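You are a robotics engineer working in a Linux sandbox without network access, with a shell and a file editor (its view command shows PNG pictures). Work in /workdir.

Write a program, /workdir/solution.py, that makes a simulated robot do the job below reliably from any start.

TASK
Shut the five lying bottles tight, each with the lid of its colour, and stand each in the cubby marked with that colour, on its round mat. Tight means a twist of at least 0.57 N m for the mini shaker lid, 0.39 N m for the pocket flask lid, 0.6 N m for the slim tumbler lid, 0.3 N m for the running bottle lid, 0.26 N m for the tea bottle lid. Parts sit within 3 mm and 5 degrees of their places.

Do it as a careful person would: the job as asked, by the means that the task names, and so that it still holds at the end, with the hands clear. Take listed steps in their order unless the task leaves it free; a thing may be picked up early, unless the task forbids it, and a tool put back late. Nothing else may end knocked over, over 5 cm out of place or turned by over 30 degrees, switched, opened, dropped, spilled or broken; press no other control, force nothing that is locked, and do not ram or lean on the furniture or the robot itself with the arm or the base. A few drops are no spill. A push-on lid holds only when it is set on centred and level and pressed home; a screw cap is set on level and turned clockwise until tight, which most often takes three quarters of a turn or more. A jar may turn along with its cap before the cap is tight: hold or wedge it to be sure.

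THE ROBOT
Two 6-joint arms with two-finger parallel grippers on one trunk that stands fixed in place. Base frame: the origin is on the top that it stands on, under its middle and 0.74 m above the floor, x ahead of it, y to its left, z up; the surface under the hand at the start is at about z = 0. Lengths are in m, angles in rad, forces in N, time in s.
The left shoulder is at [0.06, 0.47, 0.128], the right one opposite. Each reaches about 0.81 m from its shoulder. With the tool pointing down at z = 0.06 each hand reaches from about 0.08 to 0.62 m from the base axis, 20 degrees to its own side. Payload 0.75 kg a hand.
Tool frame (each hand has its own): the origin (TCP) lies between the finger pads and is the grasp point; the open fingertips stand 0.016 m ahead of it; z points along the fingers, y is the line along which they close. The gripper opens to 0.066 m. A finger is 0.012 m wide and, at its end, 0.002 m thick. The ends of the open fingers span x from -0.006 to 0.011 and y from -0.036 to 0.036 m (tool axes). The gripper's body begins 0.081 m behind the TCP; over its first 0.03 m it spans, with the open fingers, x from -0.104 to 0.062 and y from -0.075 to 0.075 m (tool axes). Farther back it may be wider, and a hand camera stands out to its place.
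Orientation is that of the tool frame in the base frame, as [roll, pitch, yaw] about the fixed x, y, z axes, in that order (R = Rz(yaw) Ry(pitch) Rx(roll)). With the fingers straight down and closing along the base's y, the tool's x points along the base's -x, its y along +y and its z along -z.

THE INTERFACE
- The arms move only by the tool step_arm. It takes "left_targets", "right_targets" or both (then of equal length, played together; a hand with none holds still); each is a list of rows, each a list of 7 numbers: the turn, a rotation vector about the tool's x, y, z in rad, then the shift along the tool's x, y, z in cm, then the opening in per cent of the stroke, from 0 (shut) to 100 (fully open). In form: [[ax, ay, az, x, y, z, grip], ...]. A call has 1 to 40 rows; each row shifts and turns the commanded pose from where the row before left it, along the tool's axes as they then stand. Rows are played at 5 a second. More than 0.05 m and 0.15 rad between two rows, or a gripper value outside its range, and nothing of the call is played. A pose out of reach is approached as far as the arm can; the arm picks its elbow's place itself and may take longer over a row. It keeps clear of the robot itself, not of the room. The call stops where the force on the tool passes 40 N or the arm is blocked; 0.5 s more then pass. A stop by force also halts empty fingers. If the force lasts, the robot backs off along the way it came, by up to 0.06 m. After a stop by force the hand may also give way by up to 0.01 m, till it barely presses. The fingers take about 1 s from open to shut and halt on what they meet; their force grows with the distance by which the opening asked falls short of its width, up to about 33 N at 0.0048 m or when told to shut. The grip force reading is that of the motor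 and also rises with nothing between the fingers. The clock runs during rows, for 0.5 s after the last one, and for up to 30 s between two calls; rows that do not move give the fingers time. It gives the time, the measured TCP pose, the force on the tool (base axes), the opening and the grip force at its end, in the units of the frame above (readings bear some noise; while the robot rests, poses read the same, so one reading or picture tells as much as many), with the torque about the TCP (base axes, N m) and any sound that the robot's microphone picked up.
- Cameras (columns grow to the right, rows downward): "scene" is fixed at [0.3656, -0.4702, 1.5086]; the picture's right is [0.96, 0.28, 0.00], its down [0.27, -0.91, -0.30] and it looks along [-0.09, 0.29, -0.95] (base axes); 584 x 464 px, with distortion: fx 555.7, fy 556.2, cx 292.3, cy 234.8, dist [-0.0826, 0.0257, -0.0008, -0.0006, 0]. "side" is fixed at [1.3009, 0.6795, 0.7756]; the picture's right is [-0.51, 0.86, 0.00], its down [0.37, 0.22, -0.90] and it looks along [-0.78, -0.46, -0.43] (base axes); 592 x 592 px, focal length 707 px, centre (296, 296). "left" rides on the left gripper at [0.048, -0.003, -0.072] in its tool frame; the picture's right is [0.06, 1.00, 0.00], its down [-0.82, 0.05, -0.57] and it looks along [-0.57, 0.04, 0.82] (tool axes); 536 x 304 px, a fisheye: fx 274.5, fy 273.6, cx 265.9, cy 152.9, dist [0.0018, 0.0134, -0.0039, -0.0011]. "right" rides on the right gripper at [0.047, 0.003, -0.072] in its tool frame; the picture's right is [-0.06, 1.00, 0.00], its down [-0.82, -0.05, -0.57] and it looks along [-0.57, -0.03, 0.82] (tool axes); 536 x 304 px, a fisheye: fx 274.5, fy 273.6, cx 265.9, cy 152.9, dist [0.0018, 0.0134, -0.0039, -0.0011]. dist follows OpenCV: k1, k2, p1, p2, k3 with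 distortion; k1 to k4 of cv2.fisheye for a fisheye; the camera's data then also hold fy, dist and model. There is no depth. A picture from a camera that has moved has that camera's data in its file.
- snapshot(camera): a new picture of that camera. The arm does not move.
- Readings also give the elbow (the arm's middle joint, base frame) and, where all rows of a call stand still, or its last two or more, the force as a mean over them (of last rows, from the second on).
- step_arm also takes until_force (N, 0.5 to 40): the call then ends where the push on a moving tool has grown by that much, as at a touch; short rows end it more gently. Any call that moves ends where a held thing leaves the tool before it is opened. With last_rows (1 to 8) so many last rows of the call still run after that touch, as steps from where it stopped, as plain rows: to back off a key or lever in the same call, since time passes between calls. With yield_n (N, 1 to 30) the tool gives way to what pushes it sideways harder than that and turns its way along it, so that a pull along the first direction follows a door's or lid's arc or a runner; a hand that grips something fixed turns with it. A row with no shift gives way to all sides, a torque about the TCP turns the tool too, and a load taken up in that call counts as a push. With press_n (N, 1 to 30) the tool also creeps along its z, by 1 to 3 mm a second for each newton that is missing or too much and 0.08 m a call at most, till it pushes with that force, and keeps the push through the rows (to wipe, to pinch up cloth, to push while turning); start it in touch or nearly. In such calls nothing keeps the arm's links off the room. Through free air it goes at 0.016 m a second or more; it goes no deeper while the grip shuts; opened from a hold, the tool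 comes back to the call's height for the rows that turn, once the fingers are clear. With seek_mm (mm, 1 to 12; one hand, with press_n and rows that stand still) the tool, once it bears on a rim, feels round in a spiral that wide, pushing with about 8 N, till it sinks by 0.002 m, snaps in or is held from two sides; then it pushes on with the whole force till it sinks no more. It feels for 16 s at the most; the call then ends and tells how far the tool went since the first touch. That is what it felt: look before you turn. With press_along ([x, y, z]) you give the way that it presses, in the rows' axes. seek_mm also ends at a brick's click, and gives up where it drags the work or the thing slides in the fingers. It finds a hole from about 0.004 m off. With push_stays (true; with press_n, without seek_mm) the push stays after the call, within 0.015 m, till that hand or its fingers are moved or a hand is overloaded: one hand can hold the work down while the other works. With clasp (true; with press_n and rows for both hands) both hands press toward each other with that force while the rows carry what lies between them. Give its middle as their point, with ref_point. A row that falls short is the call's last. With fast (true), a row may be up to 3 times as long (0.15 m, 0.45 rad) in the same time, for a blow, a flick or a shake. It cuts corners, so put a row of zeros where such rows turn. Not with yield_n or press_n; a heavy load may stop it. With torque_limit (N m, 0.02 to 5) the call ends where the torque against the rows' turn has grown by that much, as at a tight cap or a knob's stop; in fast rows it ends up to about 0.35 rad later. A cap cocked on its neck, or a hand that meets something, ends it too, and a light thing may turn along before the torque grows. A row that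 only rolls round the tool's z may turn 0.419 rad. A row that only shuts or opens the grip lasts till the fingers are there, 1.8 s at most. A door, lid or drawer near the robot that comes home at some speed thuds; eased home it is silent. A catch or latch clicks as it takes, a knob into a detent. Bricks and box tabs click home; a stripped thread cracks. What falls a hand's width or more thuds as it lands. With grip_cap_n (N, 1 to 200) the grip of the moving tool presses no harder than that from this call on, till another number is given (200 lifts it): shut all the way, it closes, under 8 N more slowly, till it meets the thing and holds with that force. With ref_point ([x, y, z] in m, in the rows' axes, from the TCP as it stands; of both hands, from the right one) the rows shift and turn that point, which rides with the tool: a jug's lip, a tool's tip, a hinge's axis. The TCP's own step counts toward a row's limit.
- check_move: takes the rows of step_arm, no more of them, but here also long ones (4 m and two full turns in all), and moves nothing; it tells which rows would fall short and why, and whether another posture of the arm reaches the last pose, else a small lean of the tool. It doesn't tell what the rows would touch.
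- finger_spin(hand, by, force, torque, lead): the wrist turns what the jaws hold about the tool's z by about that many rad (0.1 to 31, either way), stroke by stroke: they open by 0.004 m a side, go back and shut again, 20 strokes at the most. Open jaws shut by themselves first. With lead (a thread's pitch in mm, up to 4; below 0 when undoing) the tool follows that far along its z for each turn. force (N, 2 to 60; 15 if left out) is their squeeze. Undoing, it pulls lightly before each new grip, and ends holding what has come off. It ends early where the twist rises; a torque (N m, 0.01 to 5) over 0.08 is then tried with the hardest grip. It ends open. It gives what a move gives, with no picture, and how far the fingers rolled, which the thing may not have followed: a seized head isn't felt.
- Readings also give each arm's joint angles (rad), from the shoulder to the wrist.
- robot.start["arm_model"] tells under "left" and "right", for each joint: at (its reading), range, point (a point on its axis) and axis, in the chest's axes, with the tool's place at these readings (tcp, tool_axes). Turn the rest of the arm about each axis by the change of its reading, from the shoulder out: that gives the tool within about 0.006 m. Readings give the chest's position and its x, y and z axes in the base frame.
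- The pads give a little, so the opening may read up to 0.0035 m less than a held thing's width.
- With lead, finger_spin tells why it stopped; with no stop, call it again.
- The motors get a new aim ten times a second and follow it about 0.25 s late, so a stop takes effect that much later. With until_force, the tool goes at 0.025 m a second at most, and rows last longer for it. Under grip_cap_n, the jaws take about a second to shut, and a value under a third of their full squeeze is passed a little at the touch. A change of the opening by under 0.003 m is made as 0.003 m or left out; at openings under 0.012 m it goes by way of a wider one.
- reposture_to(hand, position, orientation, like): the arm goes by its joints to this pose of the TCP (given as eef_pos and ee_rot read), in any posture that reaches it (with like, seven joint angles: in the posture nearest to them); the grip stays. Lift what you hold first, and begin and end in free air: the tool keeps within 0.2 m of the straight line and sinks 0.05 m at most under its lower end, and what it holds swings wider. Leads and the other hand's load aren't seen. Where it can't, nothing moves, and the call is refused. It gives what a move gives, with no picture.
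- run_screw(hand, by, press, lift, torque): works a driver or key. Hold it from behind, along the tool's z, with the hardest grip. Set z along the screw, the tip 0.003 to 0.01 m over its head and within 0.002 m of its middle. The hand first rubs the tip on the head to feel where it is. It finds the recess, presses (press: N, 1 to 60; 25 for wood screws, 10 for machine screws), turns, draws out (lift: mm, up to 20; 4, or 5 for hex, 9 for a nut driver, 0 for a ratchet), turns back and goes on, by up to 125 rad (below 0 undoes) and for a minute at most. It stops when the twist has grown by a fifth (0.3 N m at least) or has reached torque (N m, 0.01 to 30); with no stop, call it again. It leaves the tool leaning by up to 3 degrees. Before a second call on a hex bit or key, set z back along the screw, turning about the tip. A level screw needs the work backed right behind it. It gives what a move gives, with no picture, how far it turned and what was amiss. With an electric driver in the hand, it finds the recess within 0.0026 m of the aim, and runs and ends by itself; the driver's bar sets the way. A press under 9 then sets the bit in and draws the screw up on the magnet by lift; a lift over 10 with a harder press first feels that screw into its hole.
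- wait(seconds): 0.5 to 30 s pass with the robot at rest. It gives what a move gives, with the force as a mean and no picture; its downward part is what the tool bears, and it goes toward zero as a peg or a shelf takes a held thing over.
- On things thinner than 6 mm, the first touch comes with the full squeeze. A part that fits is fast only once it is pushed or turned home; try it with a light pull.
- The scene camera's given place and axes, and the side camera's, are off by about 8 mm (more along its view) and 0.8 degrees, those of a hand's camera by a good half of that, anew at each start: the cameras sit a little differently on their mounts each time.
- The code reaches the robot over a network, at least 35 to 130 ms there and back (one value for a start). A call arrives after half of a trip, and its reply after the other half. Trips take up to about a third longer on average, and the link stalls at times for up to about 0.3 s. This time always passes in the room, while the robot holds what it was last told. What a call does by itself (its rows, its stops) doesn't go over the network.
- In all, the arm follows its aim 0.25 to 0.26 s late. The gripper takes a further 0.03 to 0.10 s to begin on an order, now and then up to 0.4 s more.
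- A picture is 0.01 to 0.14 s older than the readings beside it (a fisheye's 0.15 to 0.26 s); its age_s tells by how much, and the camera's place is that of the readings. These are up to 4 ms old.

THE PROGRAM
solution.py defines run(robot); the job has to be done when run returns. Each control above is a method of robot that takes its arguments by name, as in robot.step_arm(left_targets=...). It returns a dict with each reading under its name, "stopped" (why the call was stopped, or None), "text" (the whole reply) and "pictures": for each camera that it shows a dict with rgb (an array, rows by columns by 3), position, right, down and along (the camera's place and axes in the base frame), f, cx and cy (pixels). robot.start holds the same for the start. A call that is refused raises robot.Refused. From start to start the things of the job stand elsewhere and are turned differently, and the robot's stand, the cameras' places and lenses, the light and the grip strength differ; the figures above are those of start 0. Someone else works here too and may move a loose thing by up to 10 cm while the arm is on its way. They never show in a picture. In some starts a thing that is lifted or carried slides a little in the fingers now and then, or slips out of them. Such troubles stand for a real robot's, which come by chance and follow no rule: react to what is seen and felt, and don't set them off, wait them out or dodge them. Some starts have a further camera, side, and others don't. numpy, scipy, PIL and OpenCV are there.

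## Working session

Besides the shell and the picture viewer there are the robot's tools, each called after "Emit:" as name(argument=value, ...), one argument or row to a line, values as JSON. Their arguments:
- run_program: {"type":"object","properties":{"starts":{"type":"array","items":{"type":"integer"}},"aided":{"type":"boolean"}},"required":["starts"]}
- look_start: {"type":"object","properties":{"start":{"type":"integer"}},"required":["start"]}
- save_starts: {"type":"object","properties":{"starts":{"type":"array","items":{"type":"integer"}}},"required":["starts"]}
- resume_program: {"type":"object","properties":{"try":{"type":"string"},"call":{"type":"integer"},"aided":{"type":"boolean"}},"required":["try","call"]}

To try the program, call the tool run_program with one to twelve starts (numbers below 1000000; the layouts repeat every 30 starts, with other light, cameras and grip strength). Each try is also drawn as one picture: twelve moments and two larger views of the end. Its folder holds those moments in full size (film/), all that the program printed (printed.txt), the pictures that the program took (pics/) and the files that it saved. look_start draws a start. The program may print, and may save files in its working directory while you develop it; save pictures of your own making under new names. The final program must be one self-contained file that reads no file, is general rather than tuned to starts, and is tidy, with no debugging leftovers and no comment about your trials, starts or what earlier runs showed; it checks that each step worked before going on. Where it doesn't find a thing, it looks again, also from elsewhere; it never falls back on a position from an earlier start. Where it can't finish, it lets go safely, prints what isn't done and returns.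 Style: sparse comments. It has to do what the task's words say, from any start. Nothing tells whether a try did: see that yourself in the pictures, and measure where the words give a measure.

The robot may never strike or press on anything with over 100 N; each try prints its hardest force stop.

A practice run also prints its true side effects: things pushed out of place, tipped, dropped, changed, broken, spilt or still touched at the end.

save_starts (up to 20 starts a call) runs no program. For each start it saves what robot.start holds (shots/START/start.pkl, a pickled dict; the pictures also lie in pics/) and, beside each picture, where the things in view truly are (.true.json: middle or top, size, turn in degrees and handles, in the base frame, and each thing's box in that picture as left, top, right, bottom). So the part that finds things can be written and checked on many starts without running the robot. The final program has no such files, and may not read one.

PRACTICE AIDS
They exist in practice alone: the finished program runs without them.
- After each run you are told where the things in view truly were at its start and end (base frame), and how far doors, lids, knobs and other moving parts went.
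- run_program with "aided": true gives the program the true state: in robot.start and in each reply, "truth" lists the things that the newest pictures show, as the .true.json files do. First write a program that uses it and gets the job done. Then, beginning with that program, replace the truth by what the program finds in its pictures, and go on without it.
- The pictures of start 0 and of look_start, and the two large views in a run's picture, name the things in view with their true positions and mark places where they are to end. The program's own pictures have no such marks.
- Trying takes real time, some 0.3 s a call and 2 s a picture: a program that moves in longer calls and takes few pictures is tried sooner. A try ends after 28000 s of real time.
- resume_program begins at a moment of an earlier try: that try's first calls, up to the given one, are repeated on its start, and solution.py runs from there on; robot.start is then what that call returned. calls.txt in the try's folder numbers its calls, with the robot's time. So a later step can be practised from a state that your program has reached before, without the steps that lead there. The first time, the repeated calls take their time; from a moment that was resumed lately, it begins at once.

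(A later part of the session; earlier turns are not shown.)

```bash
cd /workdir; cat src/40_motion.py
```

```text
# ---------------------------------------------------------------- clearance and routes

class Trouble(Exception):
    """A step did not go as it should."""


def arm_cover():
    """Spheres round the left arm's links, in mm: link, x, y, z, radius, and the way they slide as the fingers open."""
    rows = []
    for s in (1, -1):
        rows += [(1, 60, 22 * s, 300, 34, 0), (1, 25, 20 * s, 295, 31, 0)]
        rows += [(2, 0, (28 - 22 * t) * s, 200 * t, 23, 0) for t in np.linspace(0.2, 1, 5)]
        rows += [(3, 3, 10 * s, z, 26, 0) for z in (235, 268, 300)] + [(3, 8 * s, -31, z, 16, 0) for z in (212, 230)]
        rows += [(5, x, y * s, -92, 20, 0) for x in (-12, 8) for y in (20, 57)]
        rows += [(5, -97, 10 * s, -111, 17, 0), (5, -75, 10 * s, -119, 16, 0)]
        rows += [(5, x, y * s, z, r, s) for x, y, z, r in (
            (4, 0, 12, 4.5), (4, 2, 3, 6), (2, 4.5, -10, 8), (-7, 10, -27, 9), (9, 10, -27, 9),
            (-14, 13, -48, 12), (12, 13, -48, 12), (0, 16, -66, 17))]
        rows += [(5, min(14 - z / 3, 27), min(1.3 - 0.47 * z, 19) * s, z, 6, s) for z in range(-14, -51, -6)]
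    rows += [(1, 0, 0, z, 30, 0) for z in range(130, 280, 24)]
    rows += [(4, 0, 0, 35, 32, 0), (5, 0, 0, -140, 30, 0), (5, -8, 0, -105, 33, 0), (5, -48, 0, -118, 16, 0),
             (5, 50, 0, -80, 14, 0), (5, 30, 0, -82, 16, 0)]
    rows = np.array(rows)
    return rows[:, 0].astype(int), rows[:, 1:4] / 1000, rows[:, 4] / 1000, rows[:, 5]


COVER_LINK, COVER_AT, COVER_RADIUS, COVER_SLIDE = arm_cover()


def arm_spheres(side, q, width):
    F = link_frames(side, q)[..., COVER_LINK, :3, :]
    at = (COVER_AT + np.outer(COVER_SLIDE, Y) * width / 2) * [1, SIDE[side], 1]
    return np.einsum('...ij,...j->...i', F[..., :3], at) + F[..., 3], COVER_RADIUS


class Space:
    """How far one arm and its load stay from the table, the rack, the things and the other arm."""
    SPAN, SLACK = 0.67, 0.004  # the fingertips are slimmer than their spheres

    def __init__(self, side, width, rack, things, other=None, load=None):
        self.side, self.width, self.other = side, width, other
        self.rack, self.things = (inverse(rack.T), rack.shape), [(inverse(T), *rest) for T, *rest in things]
        self.load = np.zeros((0, 4))
        if load:
            T, shape = load
            self.load = np.c_[apply(T, shape.spheres()[:, :3]), shape.spheres()[:, 3]]

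    def gap(self, postures, landing=False):
        """At a landing the fingers and the load are meant to come near the table or the cubby's floor."""
        postures = np.asarray(postures)
        gaps = np.full(postures.shape[:-1], -1.0)
        valid = ((postures > LOW) & (postures < HIGH)).all(-1)
        q = postures[valid]
        if len(q):
            gaps[valid] = np.concatenate([self.measure(q[k:k + 300], landing) for k in range(0, len(q), 300)])
        return gaps

    def measure(self, q, landing):
        centres, radii = arm_spheres(self.side, q, self.width)
        centres = np.concatenate([centres, apply(forward(self.side, q), self.load[:, :3])], 1)
        radii, carried = np.r_[radii, self.load[:, 3]], np.ones(len(self.load), bool)
        fingers = landing & np.r_[COVER_SLIDE != 0, ~carried]
        raised = centres + Z * 0.03 * (landing & np.r_[COVER_SLIDE != 0, carried] & (centres[..., 2] < 0.06))[..., None]
        near = [raised[..., 2], self.SPAN - np.abs(centres[..., 1]), self.rack[1].distance(apply(self.rack[0], raised))]
        near += [shape.distance(apply(T, centres)) + give * fingers for T, shape, give in self.things]
        foot = np.linalg.norm(centres[..., :2] - shoulder(self.side)[:2], axis=-1) - 0.12
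        near.append(np.where(np.r_[COVER_LINK > 2, carried], foot, 1))
        if self.other:
            near.append((cdist(centres.reshape(-1, 3), self.other[0]) - self.other[1]).min(1).reshape(len(q), -1))
        return (np.min(near, 0) - radii).min(1)

    def rating(self, poses, stretch=0.75):
        """The gap at landing poses, less a charge for a stretched arm and for joints near their ends."""
        q = solve_joints(self.side, poses)
        spare = np.minimum(q - LOW, HIGH - q).min(-1)
        charge = 0.25 * (stretch - q[..., 2]).clip(0) ** 2 + 0.1 * (0.12 - spare).clip(0)
        gap = self.gap(q, True)
        return np.minimum(gap, 0.02 + 0.05 * (gap - 0.02)) - np.nan_to_num(charge)


def fill(corners, step=0.03):
    """Postures along the straight joint-space legs between corners."""
    legs = [np.linspace(a, b, 1 + max(1, int(np.ceil((np.abs(b - a) * REACH).max() / step / REACH[0]))))[1:]
            for a, b in zip(corners, corners[1:])]
    return np.vstack([corners[:1]] + legs)


REACH = np.array([0.55, 0.55, 0.45, 0.25, 0.25, 0.12])  # about how far a radian of each joint moves the hand


def route(space, start, goal, margin=0.025, keep_low=False):
    """A short way between two postures, bent by two random corners where the straight one is not clear."""
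    if not followable(np.array([goal, goal])):
        raise Trouble('out of the reach of the %s arm' % space.side)
    ends = space.gap([start, goal])
    rng = np.random.default_rng(0)
    best, least = None, np.inf
    spread = np.array([1, 1, 1, 1.5, 1.2, 1.5])
    corners = np.array([start + (goal - start) / 3, goal + (start - goal) / 3])

    def cost(pair):
        path = fill([start, *pair, goal], 0.04)
        run = np.r_[0, np.cumsum(np.linalg.norm(np.diff(path, axis=0) * REACH, axis=1))]
        wanted = np.minimum(margin, np.minimum(ends[0] + 0.25 * run, ends[1] + 0.25 * (run[-1] - run)) - 0.002)
        short = (wanted - space.gap(path)).clip(0)
        height = forward(space.side, path)[:, 2, 3].mean() * 3 * keep_low
        return run[-1] + height + 30 * short.max() + 5 * short.mean() * len(path) ** 0.5, short.max(), path

    for attempt in range(700):
        scale = rng.choice([0.05, 0.12, 0.3, 0.6])
        pair = corners + (attempt > 0) * scale * spread * rng.normal(size=(2, 6)) * (rng.random((2, 6)) < 0.5)
        if attempt % 10 == 1:
            pair = np.array([start, goal]) + rng.random() * np.array([0, -0.5, -0.1, 0, 0, 0])
        pair = pair.clip(LOW + 0.02, HIGH - 0.02)
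        value, short, path = cost(pair)
        if value < least:
            corners, least, best = pair, value, (short, path)
        if best[0] == 0 and (attempt >= 120 or attempt == 0 and not keep_low):
            break
    if best[0] > margin / 2:
        raise Trouble('no clear way for the %s arm' % space.side)
    return best[1]


def straight(side, A, B):
    distance, angle = apart(A, B)
    shares = np.linspace(0, 1, 2 + int(max(distance / 0.008, angle / 0.04)))
    return solve_joints(side, np.array([between(A, B, share) for share in shares]))


def followable(path):
    return bool(((path > LOW) & (path < HIGH)).all() and np.abs(np.diff(path, axis=0)).max() < 0.4)


# ---------------------------------------------------------------- moving an arm

def yielding(side, q):
    """How far each joint trails its aim through friction, and how far it droops under the arm's weight."""
    weight = np.linalg.norm(link_frames(side, q)[[2, 4, 5], :2, 3] - shoulder(side)[:2], axis=1) @ [7.2, 9.3, 4]
    return np.array([4, 0.5 + 1.35 * weight, 5.5, 3, 2, 4.5]) / 1000, np.array([0, 3.8 * weight, 0, 0, 0, 0]) / 1000


class Arm:
    FINEST = np.array([0.7, 1.2, 1.5, 2, 2, 3]) / 1000
    STIFFNESS = np.array([43, 265, 227, 78, 37, 10.4])  # of the joints, in N m a radian

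    def __init__(self, world, side):
        self.world, self.side = world, side
        self.linkage = Linkage(world.belief, side, world.reading)
        self.tool = Frame(world.belief, np.eye(4), [0, 0, 0, 0.0003, 0.0003, 0.0015], self.linkage, Fingers(self.width))
        self.flank, self.opening, self.load = np.zeros(6), 100, None

    @property
    def width(self):
        return self.world.reading[self.side + '_width']

    @property
    def twist(self):
        """The torque against a clockwise roll."""
        return -self.T[:3, 2] @ self.world.reading[self.side + '_ft_torque']

    @property
    def T(self):
        return self.tool.T

    @property
    def q(self):
        return solve_joints(self.side, self.T)

    @property
    def heading(self):
        """Where the side of a downward hand that has no camera points."""
        return bearing(-self.T[:3, 0])

    def spheres(self):
        return arm_spheres(self.side, self.q, self.width)

    def space(self):
        load = self.load and (self.load.local, self.load.shape)
        return self.world.space(self.side, [self.load], self.width, load, True)

    def to_read(self, postures):
        """What the joints read when the fingers truly are where these postures put them."""
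        return solve_joints(self.side, forward(self.side, postures) @ inverse(self.tool.local)) - self.linkage.error

    def call(self, control, passed=(), **arguments):
        reading = self.world.reading = getattr(self.world.robot, control)(**arguments)
        self.linkage.advance([*passed, read_joints(reading, self.side)])
        other = self.world.arms[OTHER[self.side]]
        other.linkage.advance([read_joints(reading, other.side)])
        return reading

    def row(self, step):
        return np.r_[rotvec(step[:3, :3]), 100 * step[:3, 3], self.opening].round(6).tolist()

    def play(self, postures, rest=1, opening=None, **options):
        """Runs the joints through postures, aiming past them by their friction; gives the reason of a stop.
        Before the fingers take a new opening the aim is eased, lest the arm creep on."""
        q, flank, aims = self.linkage.read, self.flank, []
        for posture in [q, *postures]:
            flank = np.clip(flank + (posture - q) / self.FINEST, -1, 1)
            friction, droop = yielding(self.side, posture)
            aims.append(posture + flank * friction - droop)
            q = posture
        if opening is not None:
            aims.append(q - droop)
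        poses = forward(self.side, np.array(aims))
        rows = [self.row(inverse(A) @ B) for A, B in zip(poses, poses[1:])]
        self.opening = self.opening if opening is None else opening
        rows += [self.row(np.eye(4))] * rest
        stopped = self.call('step_arm', postures[:-1], **{self.side + '_targets': rows}, **options)['stopped']
        aimed = self.linkage.read if stopped or 'press_n' in options else aims[-1]
        self.flank = np.clip((aimed + droop - self.linkage.read) / friction, -1, 1)
        return stopped

    def follow(self, path, speed, **options):
        """Runs along a path of true postures, easing in and out."""
        path = self.to_read(path)
        path += np.linspace(1, 0, len(path))[:, None] * (self.linkage.read - path[0])
        poses = forward(self.side, path)
        moves = np.array([apart(A, B) for A, B in zip(poses, poses[1:])])
        ticks = np.max([moves[:, 0] / (speed / 5), moves[:, 1] / 0.085, np.abs(np.diff(path, axis=0)).max(1) / 0.13], 0)
        clock = np.r_[0, np.cumsum(ticks + 1e-6)]
        count = int(np.ceil(clock[-1] + 1.5))
        pace = np.minimum(1, np.minimum(np.arange(count) + 1, count - np.arange(count)) / 2.5)
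        when = np.cumsum(pace) / pace.sum() * clock[-1]
        postures = np.array([np.interp(when, clock, joint) for joint in path.T]).T
        for part in np.array_split(postures, 1 + count // 39):
            stopped = self.play(part, **options)
            if stopped:
                raise Trouble('the %s arm was stopped: %s' % (self.side, stopped))

    def glide(self, T, speed=0.06, **options):
        path = straight(self.side, self.T, T)
        if not followable(path):
            raise Trouble('the %s arm cannot go straight there' % self.side)
        self.follow(path, speed, **options)

    def travel(self, T, margin=0.025):
        path = route(self.space(), self.q, solve_joints(self.side, T), margin, bool(self.load))
        self.follow(path, 0.13 if self.load else 0.17)

    def withdraw(self):
        """Backs straight out of a tight place, by the way that leaves the most room."""
        back, lengths = -self.T[:3, 2], np.arange(0, 0.1, 0.01)
        flat = back * [1, 1, 0]
        ways = unit(np.array([back, flat, flat + 0.2 * Z, back + Z, Z]))
        poses = placed(*(ways.T[..., None] * lengths)) @ self.T
        gaps = self.space().gap(solve_joints(self.side, poses))
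        merit = 3 * np.minimum.accumulate(gaps, 1) + gaps.clip(max=0.02) - 0.02 * lengths
        way, length = np.unravel_index(merit.argmax(), merit.shape)
        if length:
            self.glide(poses[way, length], 0.04)

    def settle(self, T, within=0.001):
        """Nudges the arm till the tool is at T."""
        for _ in range(5):
            distance, angle = apart(self.T, T)
            if distance < within and angle < 8 * within:
                return
            self.glide(T)
            if np.linalg.norm((self.T - T)[:2, 3]) > 0.011:
                raise Trouble('the %s hand is held back' % self.side)

    def grip(self, width):
        self.play([], opening=min(100.0, 100 * float(width) / OPEN))

    def push(self, force):
        """Shifts the joints' aims so that the hand, held where it is, adds this force."""
        q = self.linkage.read
        T = forward(self.side, q)
        torques = force @ (about(T[:3, 3]) @ joint_screws(self.side, q))[3:]
        step = inverse(T) @ forward(self.side, q + torques / self.STIFFNESS / 3)
        self.call('step_arm', **{self.side + '_targets': [self.row(step)] * 3})

    def roll(self, angle, step, lead=0.0, **options):
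        """Turns the wrist clockwise by steps, sinking by lead for each radian; gives the reason of a stop."""
        angles = np.linspace(0, angle, 2 + int(abs(angle) / step))[1:]
        postures = solve_joints(self.side, forward(self.side, self.linkage.read) @ placed(0, 0, lead * angles, angles))
        if not followable(np.vstack([self.linkage.read, postures])):
            raise Trouble('the %s wrist cannot turn that far' % self.side)
        return self.play(postures, **options)
```

```bash
cd /workdir; cat src/50_scene.py src/55_plans.py
```

```text
# ---------------------------------------------------------------- finding and following things

UPRIGHT, LYING, OVERTURNED = 0, np.pi / 2, np.pi  # how far the axis of a resting thing leans
CIRCLE = level(np.arange(12) * np.pi / 6)


def resting(shape, lean, x, y, yaw, floor=0.0):
    """Poses of a thing at rest with its middle over x, y; its top points toward yaw when it lies."""
    height = shape.radius if lean == LYING else shape.height / 2
    return placed(x, y, floor + height, yaw) @ turn(1, lean) @ shift(-shape.middle)


class Thing(Frame):
    def __init__(self, belief, model, shape, lean):
        super().__init__(belief, resting(shape, lean, 0, 0, 0), np.zeros(6), shape=shape)
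        self.model = model
        self.facing = self.moves = self.setbacks = self.turned = 0
        self.found = self.tight = self.shelved = False

    @property
    def is_lid(self):
        return self.shape is self.model.lid

    @property
    def capped(self):
        return self.shape is self.model.shut

    @property
    def name(self):
        return self.model.name + ' lid' * self.is_lid

    @property
    def two_faced(self):
        """Whether the outline hardly tells the foot from the top."""
        return self.capped or self.model.steel and not self.is_lid

    @property
    def middle(self):
        return apply(self.T, self.shape.middle)

    @property
    def lean(self):
        return (UPRIGHT, LYING, OVERTURNED)[int(round(angle_between(self.T[:3, 2], Z) / LYING))]

    def rest_at(self, T, sigma):
        self.put(T, [0, 0, 0.1 * (abs(T[2, 2]) < 0.5), sigma, sigma, 0], pivot=apply(T, self.shape.middle))
        self.found = True

    def unsettle(self, by=0.008):
        """Allows for a slide between the fingers, or for a push along the table."""
        if self.parent:
            self.loosen(by * np.array([1, 12, 1, 0.75, 0.06, 0.75]))
        else:
            self.loosen(by * np.array([0, 0, 12 * (self.lean == LYING), 1, 1, 0]))


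class World:
    TABLE = np.arange(0.1, 0.54, 0.006), np.arange(-0.7, 0.7, 0.006)

    def __init__(self, robot):
        self.robot, self.reading, self.belief = robot, robot.start, Belief()
        self.arms = {side: Arm(self, side) for side in SIDE}
        self.bottles = {tint: Thing(self.belief, m, m.bottle, LYING) for tint, m in MODELS.items()}
        self.lids = {tint: Thing(self.belief, m, m.lid, UPRIGHT) for tint, m in MODELS.items()}
        self.rack = Frame(self.belief, np.eye(4), np.zeros(6), shape=Rack([]))
        self.nudge = 0.0  # how far the fingers may push low things aside
        self.cameras, self.views = {}, {name: View(picture) for name, picture in robot.start['pictures'].items()}
        for name, view in self.views.items():
            if name in SIDE:
                tool, mount = self.arms[name].tool, inverse(read_pose(self.reading, name)) @ view.stated
                self.cameras[name] = Frame(self.belief, mount, [0.3 * DEG] * 3 + [0.005] * 3, tool)
                fit(view, self.cameras[name], [tool])
            else:
                pivot = Frame(self.belief, shift(0.35 * X), [0.5 * DEG] * 3 + [0.02, 0.02, 0.012])
                self.cameras[name] = Frame(self.belief, inverse(pivot.T) @ view.stated, np.zeros(6), pivot)

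    @property
    def wanted(self):
        return [*self.bottles.values(), *(lid for tint, lid in self.lids.items() if not self.bottles[tint].capped)]

    @property
    def things(self):
        return [thing for thing in self.wanted if thing.found]

    @property
    def scenery(self):
        return [self.rack, *self.things, *(Balls(*arm.spheres()) for arm in self.arms.values())]

    def space(self, side, ignore=(), width=OPEN, load=None, other_arm=False):
        things = [(t.T, t.shape, Space.SLACK + self.nudge * (t.middle[2] < 0.04)) for t in self.things if t not in ignore]
        return Space(side, width, self.rack, things, other_arm and self.arms[OTHER[side]].spheres(), load)

    def floor(self, points):
        """The height of the table or the cubbies' floor under points."""
        return self.rack.shape.floor(apply(inverse(self.rack.T), points))

    def borne(self, thing):
        return thing.lean == UPRIGHT and thing.T[2, 3] < self.floor(thing.middle) + 0.004

    def come_to_rest(self, thing, sigma):
        """Takes a thing that has left the fingers to rest right under where it was held."""
        tool, lean, axis = thing.parent, thing.lean, thing.T[:3, 2]
        spot = thing.T[:3, 3] if lean == UPRIGHT else thing.middle
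        yaw = bearing(thing.T[:3, 2 if lean == LYING else 0])
        thing.rest_at(resting(thing.shape, lean, *spot[:2], yaw, self.floor(spot)), 0.1)
        rocking = 0.08 * angle_between(axis, thing.T[:3, 2])
        self.belief.learn(drift(thing, tool, spot)[:2], np.zeros(2), sigma + rocking)

    def centre(self, frame, thing, height, axes):
        """Takes in that a frame sits on a thing's axis, as far as these of its own axes go."""
        point, across = apply(thing.T, Z * height), frame.T[:3, axes].T
        thing.loosen([0.2 * DEG, 0.5 * DEG, 0.2 * DEG, 0.0005, 0.0002, 0.0005])
        self.belief.learn(across @ drift(thing, frame, point), across @ (frame.T[:3, 3] - point), 0.0008)

    def snapshot(self, name):
        picture = self.robot.snapshot(camera=name)['pictures'][name]
        self.views[name] = View(picture, self.views[name].white)

    def colours(self, name, points):
        """What the newest picture shows at these points; black outside it."""
        view = self.views[name]
        px = view.project(apply(inverse(self.cameras[name].T), points.reshape(-1, 3)))
        inside = view.inside(px)
        px = np.where(inside[:, None], px, 0).round().astype(int)
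        return (view.image[px[:, 1], px[:, 0]] * inside[:, None]).reshape(points.shape)

    def find_rack(self, name):
        """Looks for the top board with its five tags, and reads their order."""
        along, across = grid([0.008, 0.027], np.linspace(-0.028, 0.028, 3))
        tags = np.array([np.c_[along, across + k * Rack.PITCH, along * 0 + Rack.TOP] for k in range(-2, 3)])
        along, across = grid([-0.048, -0.008], np.linspace(-0.318, 0.318, 16))
        board = np.c_[along, across, along * 0 + Rack.TOP]
        x, y, yaw = grid(np.arange(0.08, 0.36, 0.007), np.arange(-0.2, 0.2, 0.008), np.arange(-12, 13, 3) * DEG)
        poses = placed(x, y, 0, yaw)
        colours = self.colours(name, apply(poses, board))
        wooden = (likeness(colours, 'wood') - likeness(colours, 'grey')).mean(1)
        likely = np.argsort(-wooden)[:3000]
        colours = self.colours(name, apply(poses[likely], tags.reshape(-1, 3)))
        tinted = np.array([likeness(colours, tint).reshape(-1, 5, 6).mean(2) for tint in MODELS])
        orders = np.array(list(itertools.permutations(range(5))))
        match = tinted[orders, :, range(5)].mean(1) + wooden[likely]
        order, best = np.unravel_index(match.argmax(), match.shape)
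        if (tinted[orders[order], best, range(5)] > 0.4).sum() < 2:
            return False
        self.rack.shape = Rack([list(MODELS)[k] for k in orders[order]])
        self.rack.put(poses[likely[best]], [0, 0, 2 * DEG, 0.1, 0.1, 0])
        self.align(name, self.rack, self.rack.T[:3, 3])
        fit(self.views[name], self.cameras[name], [self.rack])
        self.rack.loosen([0, 0, 0.3 * DEG, 0.005, 0.005, 0])
        return True

    def sight_line(self, name, thing):
        """Two directions across the line of sight to a thing, and how it moves along them with the belief."""
        camera, middle = self.cameras[name], apply(thing.T, thing.shape.middle)
        across = np.linalg.svd([middle - camera.T[:3, 3]])[2][1:]
        return across, across @ drift(thing, camera, middle)

    def align(self, name, thing, point):
        """Takes in that the middle of a thing shows roughly where point does."""
        across, J = self.sight_line(name, thing)
        self.belief.learn(J, across @ (point - apply(thing.T, thing.shape.middle)), 0.004, 4)

    def guesses(self, name, thing, lean, least=0.3):
        """Resting poses in which the thing would cover patches of its colour, the likeliest first."""
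        shape, eye = thing.shape, self.cameras[name].T[:3, 3]
        scenery = [(t.T, t.shape) for t in [self.rack, *self.things] if t is not thing]

        def cover(poses, filling):
            points = apply(poses, filling)
            colours = self.colours(name, points)
            tinted = (likeness(colours, shape.tint) + 2 * likeness(colours, shape.tint, True)) / 3
            tinted[tinted > 0] *= unhidden(eye, points[tinted > 0], scenery, shape.tint)
            return (tinted - likeness(colours, 'grey') / 2).mean(1)

        spots = grid(*self.TABLE, [2 * Rack.FLOOR]).T
        free = self.rack.shape.distance(apply(inverse(self.rack.T), spots)) > 0.01
        free &= (self.floor(spots) == 0) | (thing.capped and lean == UPRIGHT)
        free &= (np.linalg.norm(spots - thing.middle * [1, 1, 0], axis=1) < 0.15) | (not thing.found)
        x, y, floor = *spots[free, :2].T, self.floor(spots[free])
        if not len(x):
            return
        patch = cover(placed(*apply(resting(shape, lean, x, y, 0, floor), shape.middle).T), 0.017 * CIRCLE)
        likely = np.argsort(-patch)[:300]
        k, yaw = grid(likely[patch[likely] > 0.1], np.arange(0, np.pi, 7.5 * DEG) if lean == LYING else [0.0])
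        x, y, floor = (a[k.astype(int)] for a in (x, y, floor))
        poses = resting(shape, lean, x, y, yaw, floor)
        centring = shift(shape.middle - Z * shape.painted.mean()) if lean == LYING else np.eye(4)
        scores = cover(poses @ centring, shape.filling())
        for _ in range(2):
            if not len(scores) or scores.max() < least:
                return
            best = scores.argmax()
            scores[np.hypot(x - x[best], y - y[best]) < 0.03 + shape.height / 2] = 0
            yield poses[best] @ centring

    def neck_shows(self, name, bottle, T):
        """How much the picture shows a neck where pose T has it: bare steel is striped, a lid leaves a groove."""
        model, eye = bottle.model, self.cameras[name].T[:3, 3]
        if bottle.capped:
            heights, radius = model.seat + np.array([-0.012, -0.003, 0.006]), model.bottle.radius - 0.002
        else:
            heights, radius = bottle.shape.height - np.array([0.003, 0.006, 0.009]), model.neck
        h, a = grid(heights, bearing(apply(inverse(T), eye)) + np.linspace(-1, 1, 9))
        points = apply(T, radius * level(a) + Z * h[:, None])
        colours = self.colours(name, points).reshape(3, 9, 3)
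        scenery = [(other.T, other.shape) for other in self.scenery if other is not bottle]
        if colours.max(-1).min() == 0 or not unhidden(eye, points, scenery).all():
            return np.nan
        if bottle.capped:
            return np.median(np.abs(np.diff(np.log(colours + 0.03), 2, 0)).max(-1)) / 4
        return np.abs(np.diff(colours.max(-1), 2).mean(0)).mean()

    def check_facing(self, name, bottle):
        T = bottle.shape.end_for_end(bottle.T)
        bottle.facing += np.nan_to_num(self.neck_shows(name, bottle, bottle.T) - self.neck_shows(name, bottle, T))
        if bottle.facing < 0:
            bottle.facing = -bottle.facing
            self.set_at(name, bottle, T)
            fit(self.views[name], self.cameras[name], [bottle], self.scenery)

    def set_at(self, name, thing, T):
        thing.rest_at(T, 0.1)
        self.align(name, thing, thing.middle)

    def trial(self, name, thing, place):
        """How well a thing fits the picture after place() has set it somewhere; nothing changes."""
        saved, state, axis = self.belief.copy(), dict(vars(thing)), thing.T[:3, 2]
        place()
        seen = fit(self.views[name], self.cameras[name], [thing], self.scenery).get(thing)
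        score, alike = 0, axis @ thing.T[:3, 2]
        if seen and seen.support > max(24 if name in SIDE else 10, 0.3 * seen.count, 2 * seen.against):
            score = (seen.support - seen.against) * (1 if alike > 0.5 else 0.9 if alike < -0.5 else 0.6)
        self.belief.restore(saved)
        vars(thing).update(state)
        return score

    def find(self, name, thing, least=0):
        """Sets a thing where the newest picture shows it best, if that scores more than least."""
        options = [thing.unsettle] * thing.found
        for lean in () if thing.found and thing.parent else (UPRIGHT, LYING):
            for T in self.guesses(name, thing, lean):
                ways = sorted([T, thing.shape.end_for_end(T)], key=lambda way: -way[:3, 2] @ thing.T[:3, 2])
                for T in [T] if lean == UPRIGHT else ways[:1] if thing.two_faced and not thing.capped else ways:
                    options.append(lambda T=T: self.set_at(name, thing, T))
        scores = [self.trial(name, thing, place) for place in options]
        if max(scores, default=0) <= least:
            return False
        options[int(np.argmax(scores))]()
        thing.facing = 0.05
        return True

    def study(self, name):
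        """Corrects the belief by the newest picture, and searches it for what is not where it was."""
        view, camera = self.views[name], self.cameras[name]
        loose = [t for t in self.things if not t.parent and not t.shelved]
        known = [self.rack, *(t for t in self.things if not t.shelved)] if name in SIDE else loose
        for thing in sorted(loose, key=lambda t: angle_between(t.middle - camera.T[:3, 3], camera.T[:3, 2])):
            J = self.sight_line(name, thing)[1]
            if name not in SIDE:
                thing.unsettle(0.003)
            elif np.trace(J @ self.belief.P @ J.T) > 0.011 ** 2:
                for T in itertools.islice(self.guesses(name, thing, thing.lean, 0.65), 1):
                    self.align(name, thing, apply(T, thing.shape.middle))
            elif thing.lean == UPRIGHT and not thing.is_lid:
                thing.unsettle(0.0005)
        before = self.belief.copy()
        seen = fit(view, camera, known, self.scenery)
        doubtful = [t for t in self.things if t in seen and seen[t].doubtful and not (t.parent and self.borne(t))]
        if doubtful:
            self.belief.restore(before)
            fit(view, camera, [t for t in known if t not in doubtful], self.scenery)
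        for thing in self.wanted:
            old = seen[thing] if thing in doubtful else None
            if old or not thing.found:
                least = 1.5 * max(0, old.support - old.against) + 5 if old else 0
                if self.find(name, thing, least) or old and old.support > old.against + 10:
                    seen.update(fit(view, camera, [thing], self.scenery))
                elif old and old.refuted and not thing.parent:
                    thing.found = False
        for thing in self.things:
            if thing in seen and not thing.parent:
                if thing.two_faced and thing.lean == LYING and (name in SIDE or thing.facing < 0.1):
                    self.check_facing(name, thing)
                if name not in SIDE:
                    thing.unsettle(0.003)
        return seen

    def look(self, name):
        self.snapshot(name)
        return self.study(name)


# ---------------------------------------------------------------- plans
# A grip is a tool pose in a round thing's frame; it heads along the frame's x, which may be twirled at will.

HEADINGS = np.arange(24) * 15 * DEG
SWEEP = np.linspace(90, -90, 7) * DEG  # headings of a screwing stroke that keep the hand's bulge off the rack
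FEASIBLE, ROOMY, HOVER = 0.002, 0.005, 0.008


def grip_at(height, pitch, camera_on_top=False, short=0.0):
    return aim([0, 0, height], 0, pitch * DEG, np.pi * camera_on_top) @ shift(-Z * short)


def crown_grip(thing):
    """From straight above, on a lid."""
    return grip_at(thing.model.skirt + thing.model.seat * thing.capped - 0.003, 90)


def holding_grips(bottle):
    return [grip_at(bottle.model.bottle.height - 0.055, pitch) for pitch in (3, 10)]


def shelving_grip(bottle, pitch, share=0.4):
    return grip_at(bottle.model.seat + share * bottle.model.skirt + 0.004 * (pitch > 20), pitch, True, 0.006)


def carrying_grips(thing):
    if thing.is_lid:
        return [grip_at(thing.model.skirt - 0.004, pitch, top) for pitch in (90, 70, 50) for top in (False, True)]
    if not thing.capped or thing.lean == LYING:
        return [grip_at(thing.shape.height / 2 + rise, pitch, top)
                for rise in (0.015, 0.035) for pitch in (10, 25) for top in (False, True)]
    return [crown_grip(thing)] + [grip_at(0.1, pitch, top) for pitch in (15, 40) for top in (False, True)]


def release_width(thing, grip):
    return thing.shape.girth(grip[2, 3]) + 0.006


def rate_stand(world, side, thing, grip, poses, ignore=(), other_arm=False, there=False):
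    """How well an arm can set a thing at these poses, or take it if it is there already."""
    ignore, tools = [thing, *ignore], poses @ grip
    empty = world.space(side, ignore, OPEN, None, other_arm)
    loaded = empty if there else world.space(side, ignore, OPEN, (inverse(grip), thing.shape), other_arm)
    scores = loaded.rating(tools)
    good = scores > 0
    scores[good] = np.min([scores[good], empty.rating(tools[good] @ shift(-Z * 0.045), 0.55),
                           loaded.rating(shift(Z * 0.025) @ tools[good], 0.55)], 0)
    return scores


def plan_pick(world, side, thing, grip, other_arm=False):
    """The best way for the thing's x to point when it is gripped, and its rating."""
    toward = -Z[None] if thing.lean == LYING else level(HEADINGS)
    scores = rate_stand(world, side, thing, grip, twirled(thing.T, toward), (), other_arm, True)
    return scores.max(), toward[scores.argmax()]


def plan_shutting(world, bottle):
    """Which arm holds the bottle, by which grip and where, while the other screws the lid on."""
    model, lid = bottle.model, None if bottle.capped else world.lids[bottle.model.tint]
    best = (-1, None)
    for holder, screwer in OTHER.items():
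        picks = [(plan_pick(world, holder, bottle, grip)[0], grip) for grip in holding_grips(bottle)]
        fetch = plan_pick(world, screwer, lid, crown_grip(lid))[0] if lid else 1
        if min(fetch, max(score for score, _ in picks)) < FEASIBLE:
            continue
        x, y = grid(np.arange(0.3, 0.44, 0.01), np.arange(-0.02, 0.13, 0.01) * SIDE[screwer])
        above = world.space(screwer, [bottle, lid])
        strokes = np.min([above.rating(placed(x, y, 0, SWEEP[:, None]) @ grip_at(height + model.skirt, 90), stretch)
                          for height, stretch in ((model.seat, 0.75), (model.seat + 0.035, 0.55))], (0, 1))
        k, heading = grid(np.flatnonzero(strokes > 0), np.arange(70, 171, 10) * DEG * SIDE[screwer])
        k = k.astype(int)
        poses = placed(x[k], y[k], 0, heading)
        for pick, grip in picks if len(k) else ():
            scores = np.minimum(strokes[k], rate_stand(world, holder, bottle, grip, poses, [lid]))
            score = min(scores.max(), min(pick, fetch) + ROOMY * (not bottle.setbacks)) if pick >= FEASIBLE else -1
            best = max(best, (score, (bottle, holder, grip, poses[scores.argmax()])), key=lambda plan: plan[0])
    return best


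def lane(place, grip, way, shares):
    """Tool poses from a bottle's place in a cubby (share 0) out to the open (share 1)."""
    swing, dip, rise = way
    late = (1.5 * shares - 0.5).clip(0)
    out = placed(-0.085 * shares, 0, rise * shares)
    return place @ turn(2, swing * late) @ out @ grip @ turn(1, -dip * shares)


def cubby(world, bottle, heading):
    return world.rack.T @ placed(*world.rack.shape.mat(bottle.model.tint), np.pi + heading)


def plan_lane(world, side, bottle, grip, place, loaded):
    """The best way into a cubby with the bottle, or out of it with the fingers just clear of it."""
    if loaded:
        space = world.space(side, [bottle], bottle.shape.girth(grip[2, 3]), (inverse(grip), bottle.shape))
    else:
        space = world.space(side, [bottle], release_width(bottle, grip))
    ways = grid(np.array([0, -20, 20, -40, 40]) * DEG, np.array([0, 8, 16]) * DEG, [0.012, 0.03]).T
    poses = np.array([lane(place, grip, way, np.linspace(0.125, 1, 8)) for way in ways])
    ratings, lagging = (space.rating(shift(Z * high) @ poses, 0.6) for high in (0, 0.008))
    scores = np.minimum(ratings, lagging + 0.001).min(1) + 0.1 * ratings[:, -1] - np.abs(ways) @ [0.001, 0.003, 0]
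    return ratings[scores.argmax()].min(), ways[scores.argmax()]


def plan_shelving(world, bottle):
    """Which arm stands a shut bottle in its cubby, by which grip and heading; there a tight fit has to do."""
    finals, headings = [], np.arange(-12, 13, 1.5) * DEG
    places = placed(0, 0, np.array([[0], [HOVER]])) @ cubby(world, bottle, headings)
    for side, share, pitch in itertools.product(SIDE, (0.25, 0.4, 0.6), np.arange(10, 29, 2.5)):
        grip = shelving_grip(bottle, pitch, share)
        space = world.space(side, [bottle], release_width(bottle, grip), (inverse(grip), bottle.shape))
        scores = space.rating(places @ grip).min(0) - 0.002 * np.abs(headings) - 0.004 * abs(share - 0.4)
        if scores.max() > -ROOMY:
            pick = 1 if world.floor(bottle.middle) else plan_pick(world, side, bottle, grip)[0]
            finals += [(min(scores[k] + ROOMY, pick), side, grip, headings[k]) for k in np.argsort(-scores)[:3]]
    best = (-1, None)
    for score, side, grip, heading in sorted(finals, key=lambda final: -final[0]):
        for height, loaded in ((0, False), (HOVER, True)):
            if score > max(best[0], 0):
                place = shift(Z * height) @ cubby(world, bottle, heading)
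                score = min(score, plan_lane(world, side, bottle, grip, place, loaded)[0] + ROOMY)
        best = max(best, (score, (bottle, side, grip, heading)), key=lambda plan: plan[0])
    return best


def free_spots(world, thing):
    """Places on the table for a thing, and how well each keeps it out of the way."""
    x, y = grid(np.arange(0.2, 0.48, 0.03), np.arange(-0.6, 0.61, 0.03))
    points = np.c_[x, y, 0 * x + 0.02]
    room = np.min([t.shape.distance(apply(inverse(t.T), points)) for t in [world.rack, *world.things] if t is not thing], 0)
    room -= thing.shape.radius
    ahead, aside, _ = apply(inverse(world.rack.T), points).T
    if thing.is_lid:
        merit = np.minimum(room, 0.05) + np.minimum(np.abs(y), 0.25) / 2 + np.minimum(ahead, 0.15) / 4
    else:
        merit = np.minimum(room, 0.12) + np.minimum(np.abs(aside), 0.47) / 2
    on_table = (ahead < 0.265) & (np.abs(aside) < 0.595)
    usable = on_table & (room > 0.025) & ((ahead > 0) | (np.abs(aside) > Rack.HALF))
    return x[usable], y[usable], merit[usable]


def plan_spot(world, side, thing, grip, other_arm=False):
    """Where an arm best stands a thing, so that the arm that needs it next can take it."""
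    x, y, merit = free_spots(world, thing)
    if thing.is_lid:
        user, next_grip = 'left' if world.bottles[thing.model.tint].middle[1] < 0 else 'right', crown_grip(thing)
    elif thing.tight:
        user, next_grip = 'left' if cubby(world, thing, 0)[1, 3] > -0.03 else 'right', shelving_grip(thing, 20)
    else:
        user, next_grip = side, holding_grips(thing)[-1]
    poses = placed(x[:, None], y[:, None], 0, HEADINGS[::2])
    wanted = rate_stand(world, user, thing, next_grip, poses).max(1, initial=-1)
    merit = 0.3 * (wanted > 0) + merit + 4 * wanted.clip(0)
    scores = rate_stand(world, side, thing, grip, poses, (), other_arm)
    value = np.where(scores > FEASIBLE, 4 * scores + merit[:, None], -1)
    return (value.max(), poses.reshape(-1, 4, 4)[value.argmax()]) if value.size else (-1, None)


def plan_moving(world, thing):
    """Which arm moves a thing out of the way and by which grip, and where it would go."""
    best = (-1, None, None)
    for side in SIDE:
        picks = [(plan_pick(world, side, thing, grip)[0] - 0.003 * abs(grip[0, 2]), grip) for grip in carrying_grips(thing)]
        for score, grip in sorted(picks, key=lambda pick: -pick[0])[:2]:
            if score > 0:
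                value, spot = plan_spot(world, side, thing, grip)
                best = max(best, (value + 4 * score, (thing, side, grip), spot), key=lambda plan: plan[0])
    return best
```

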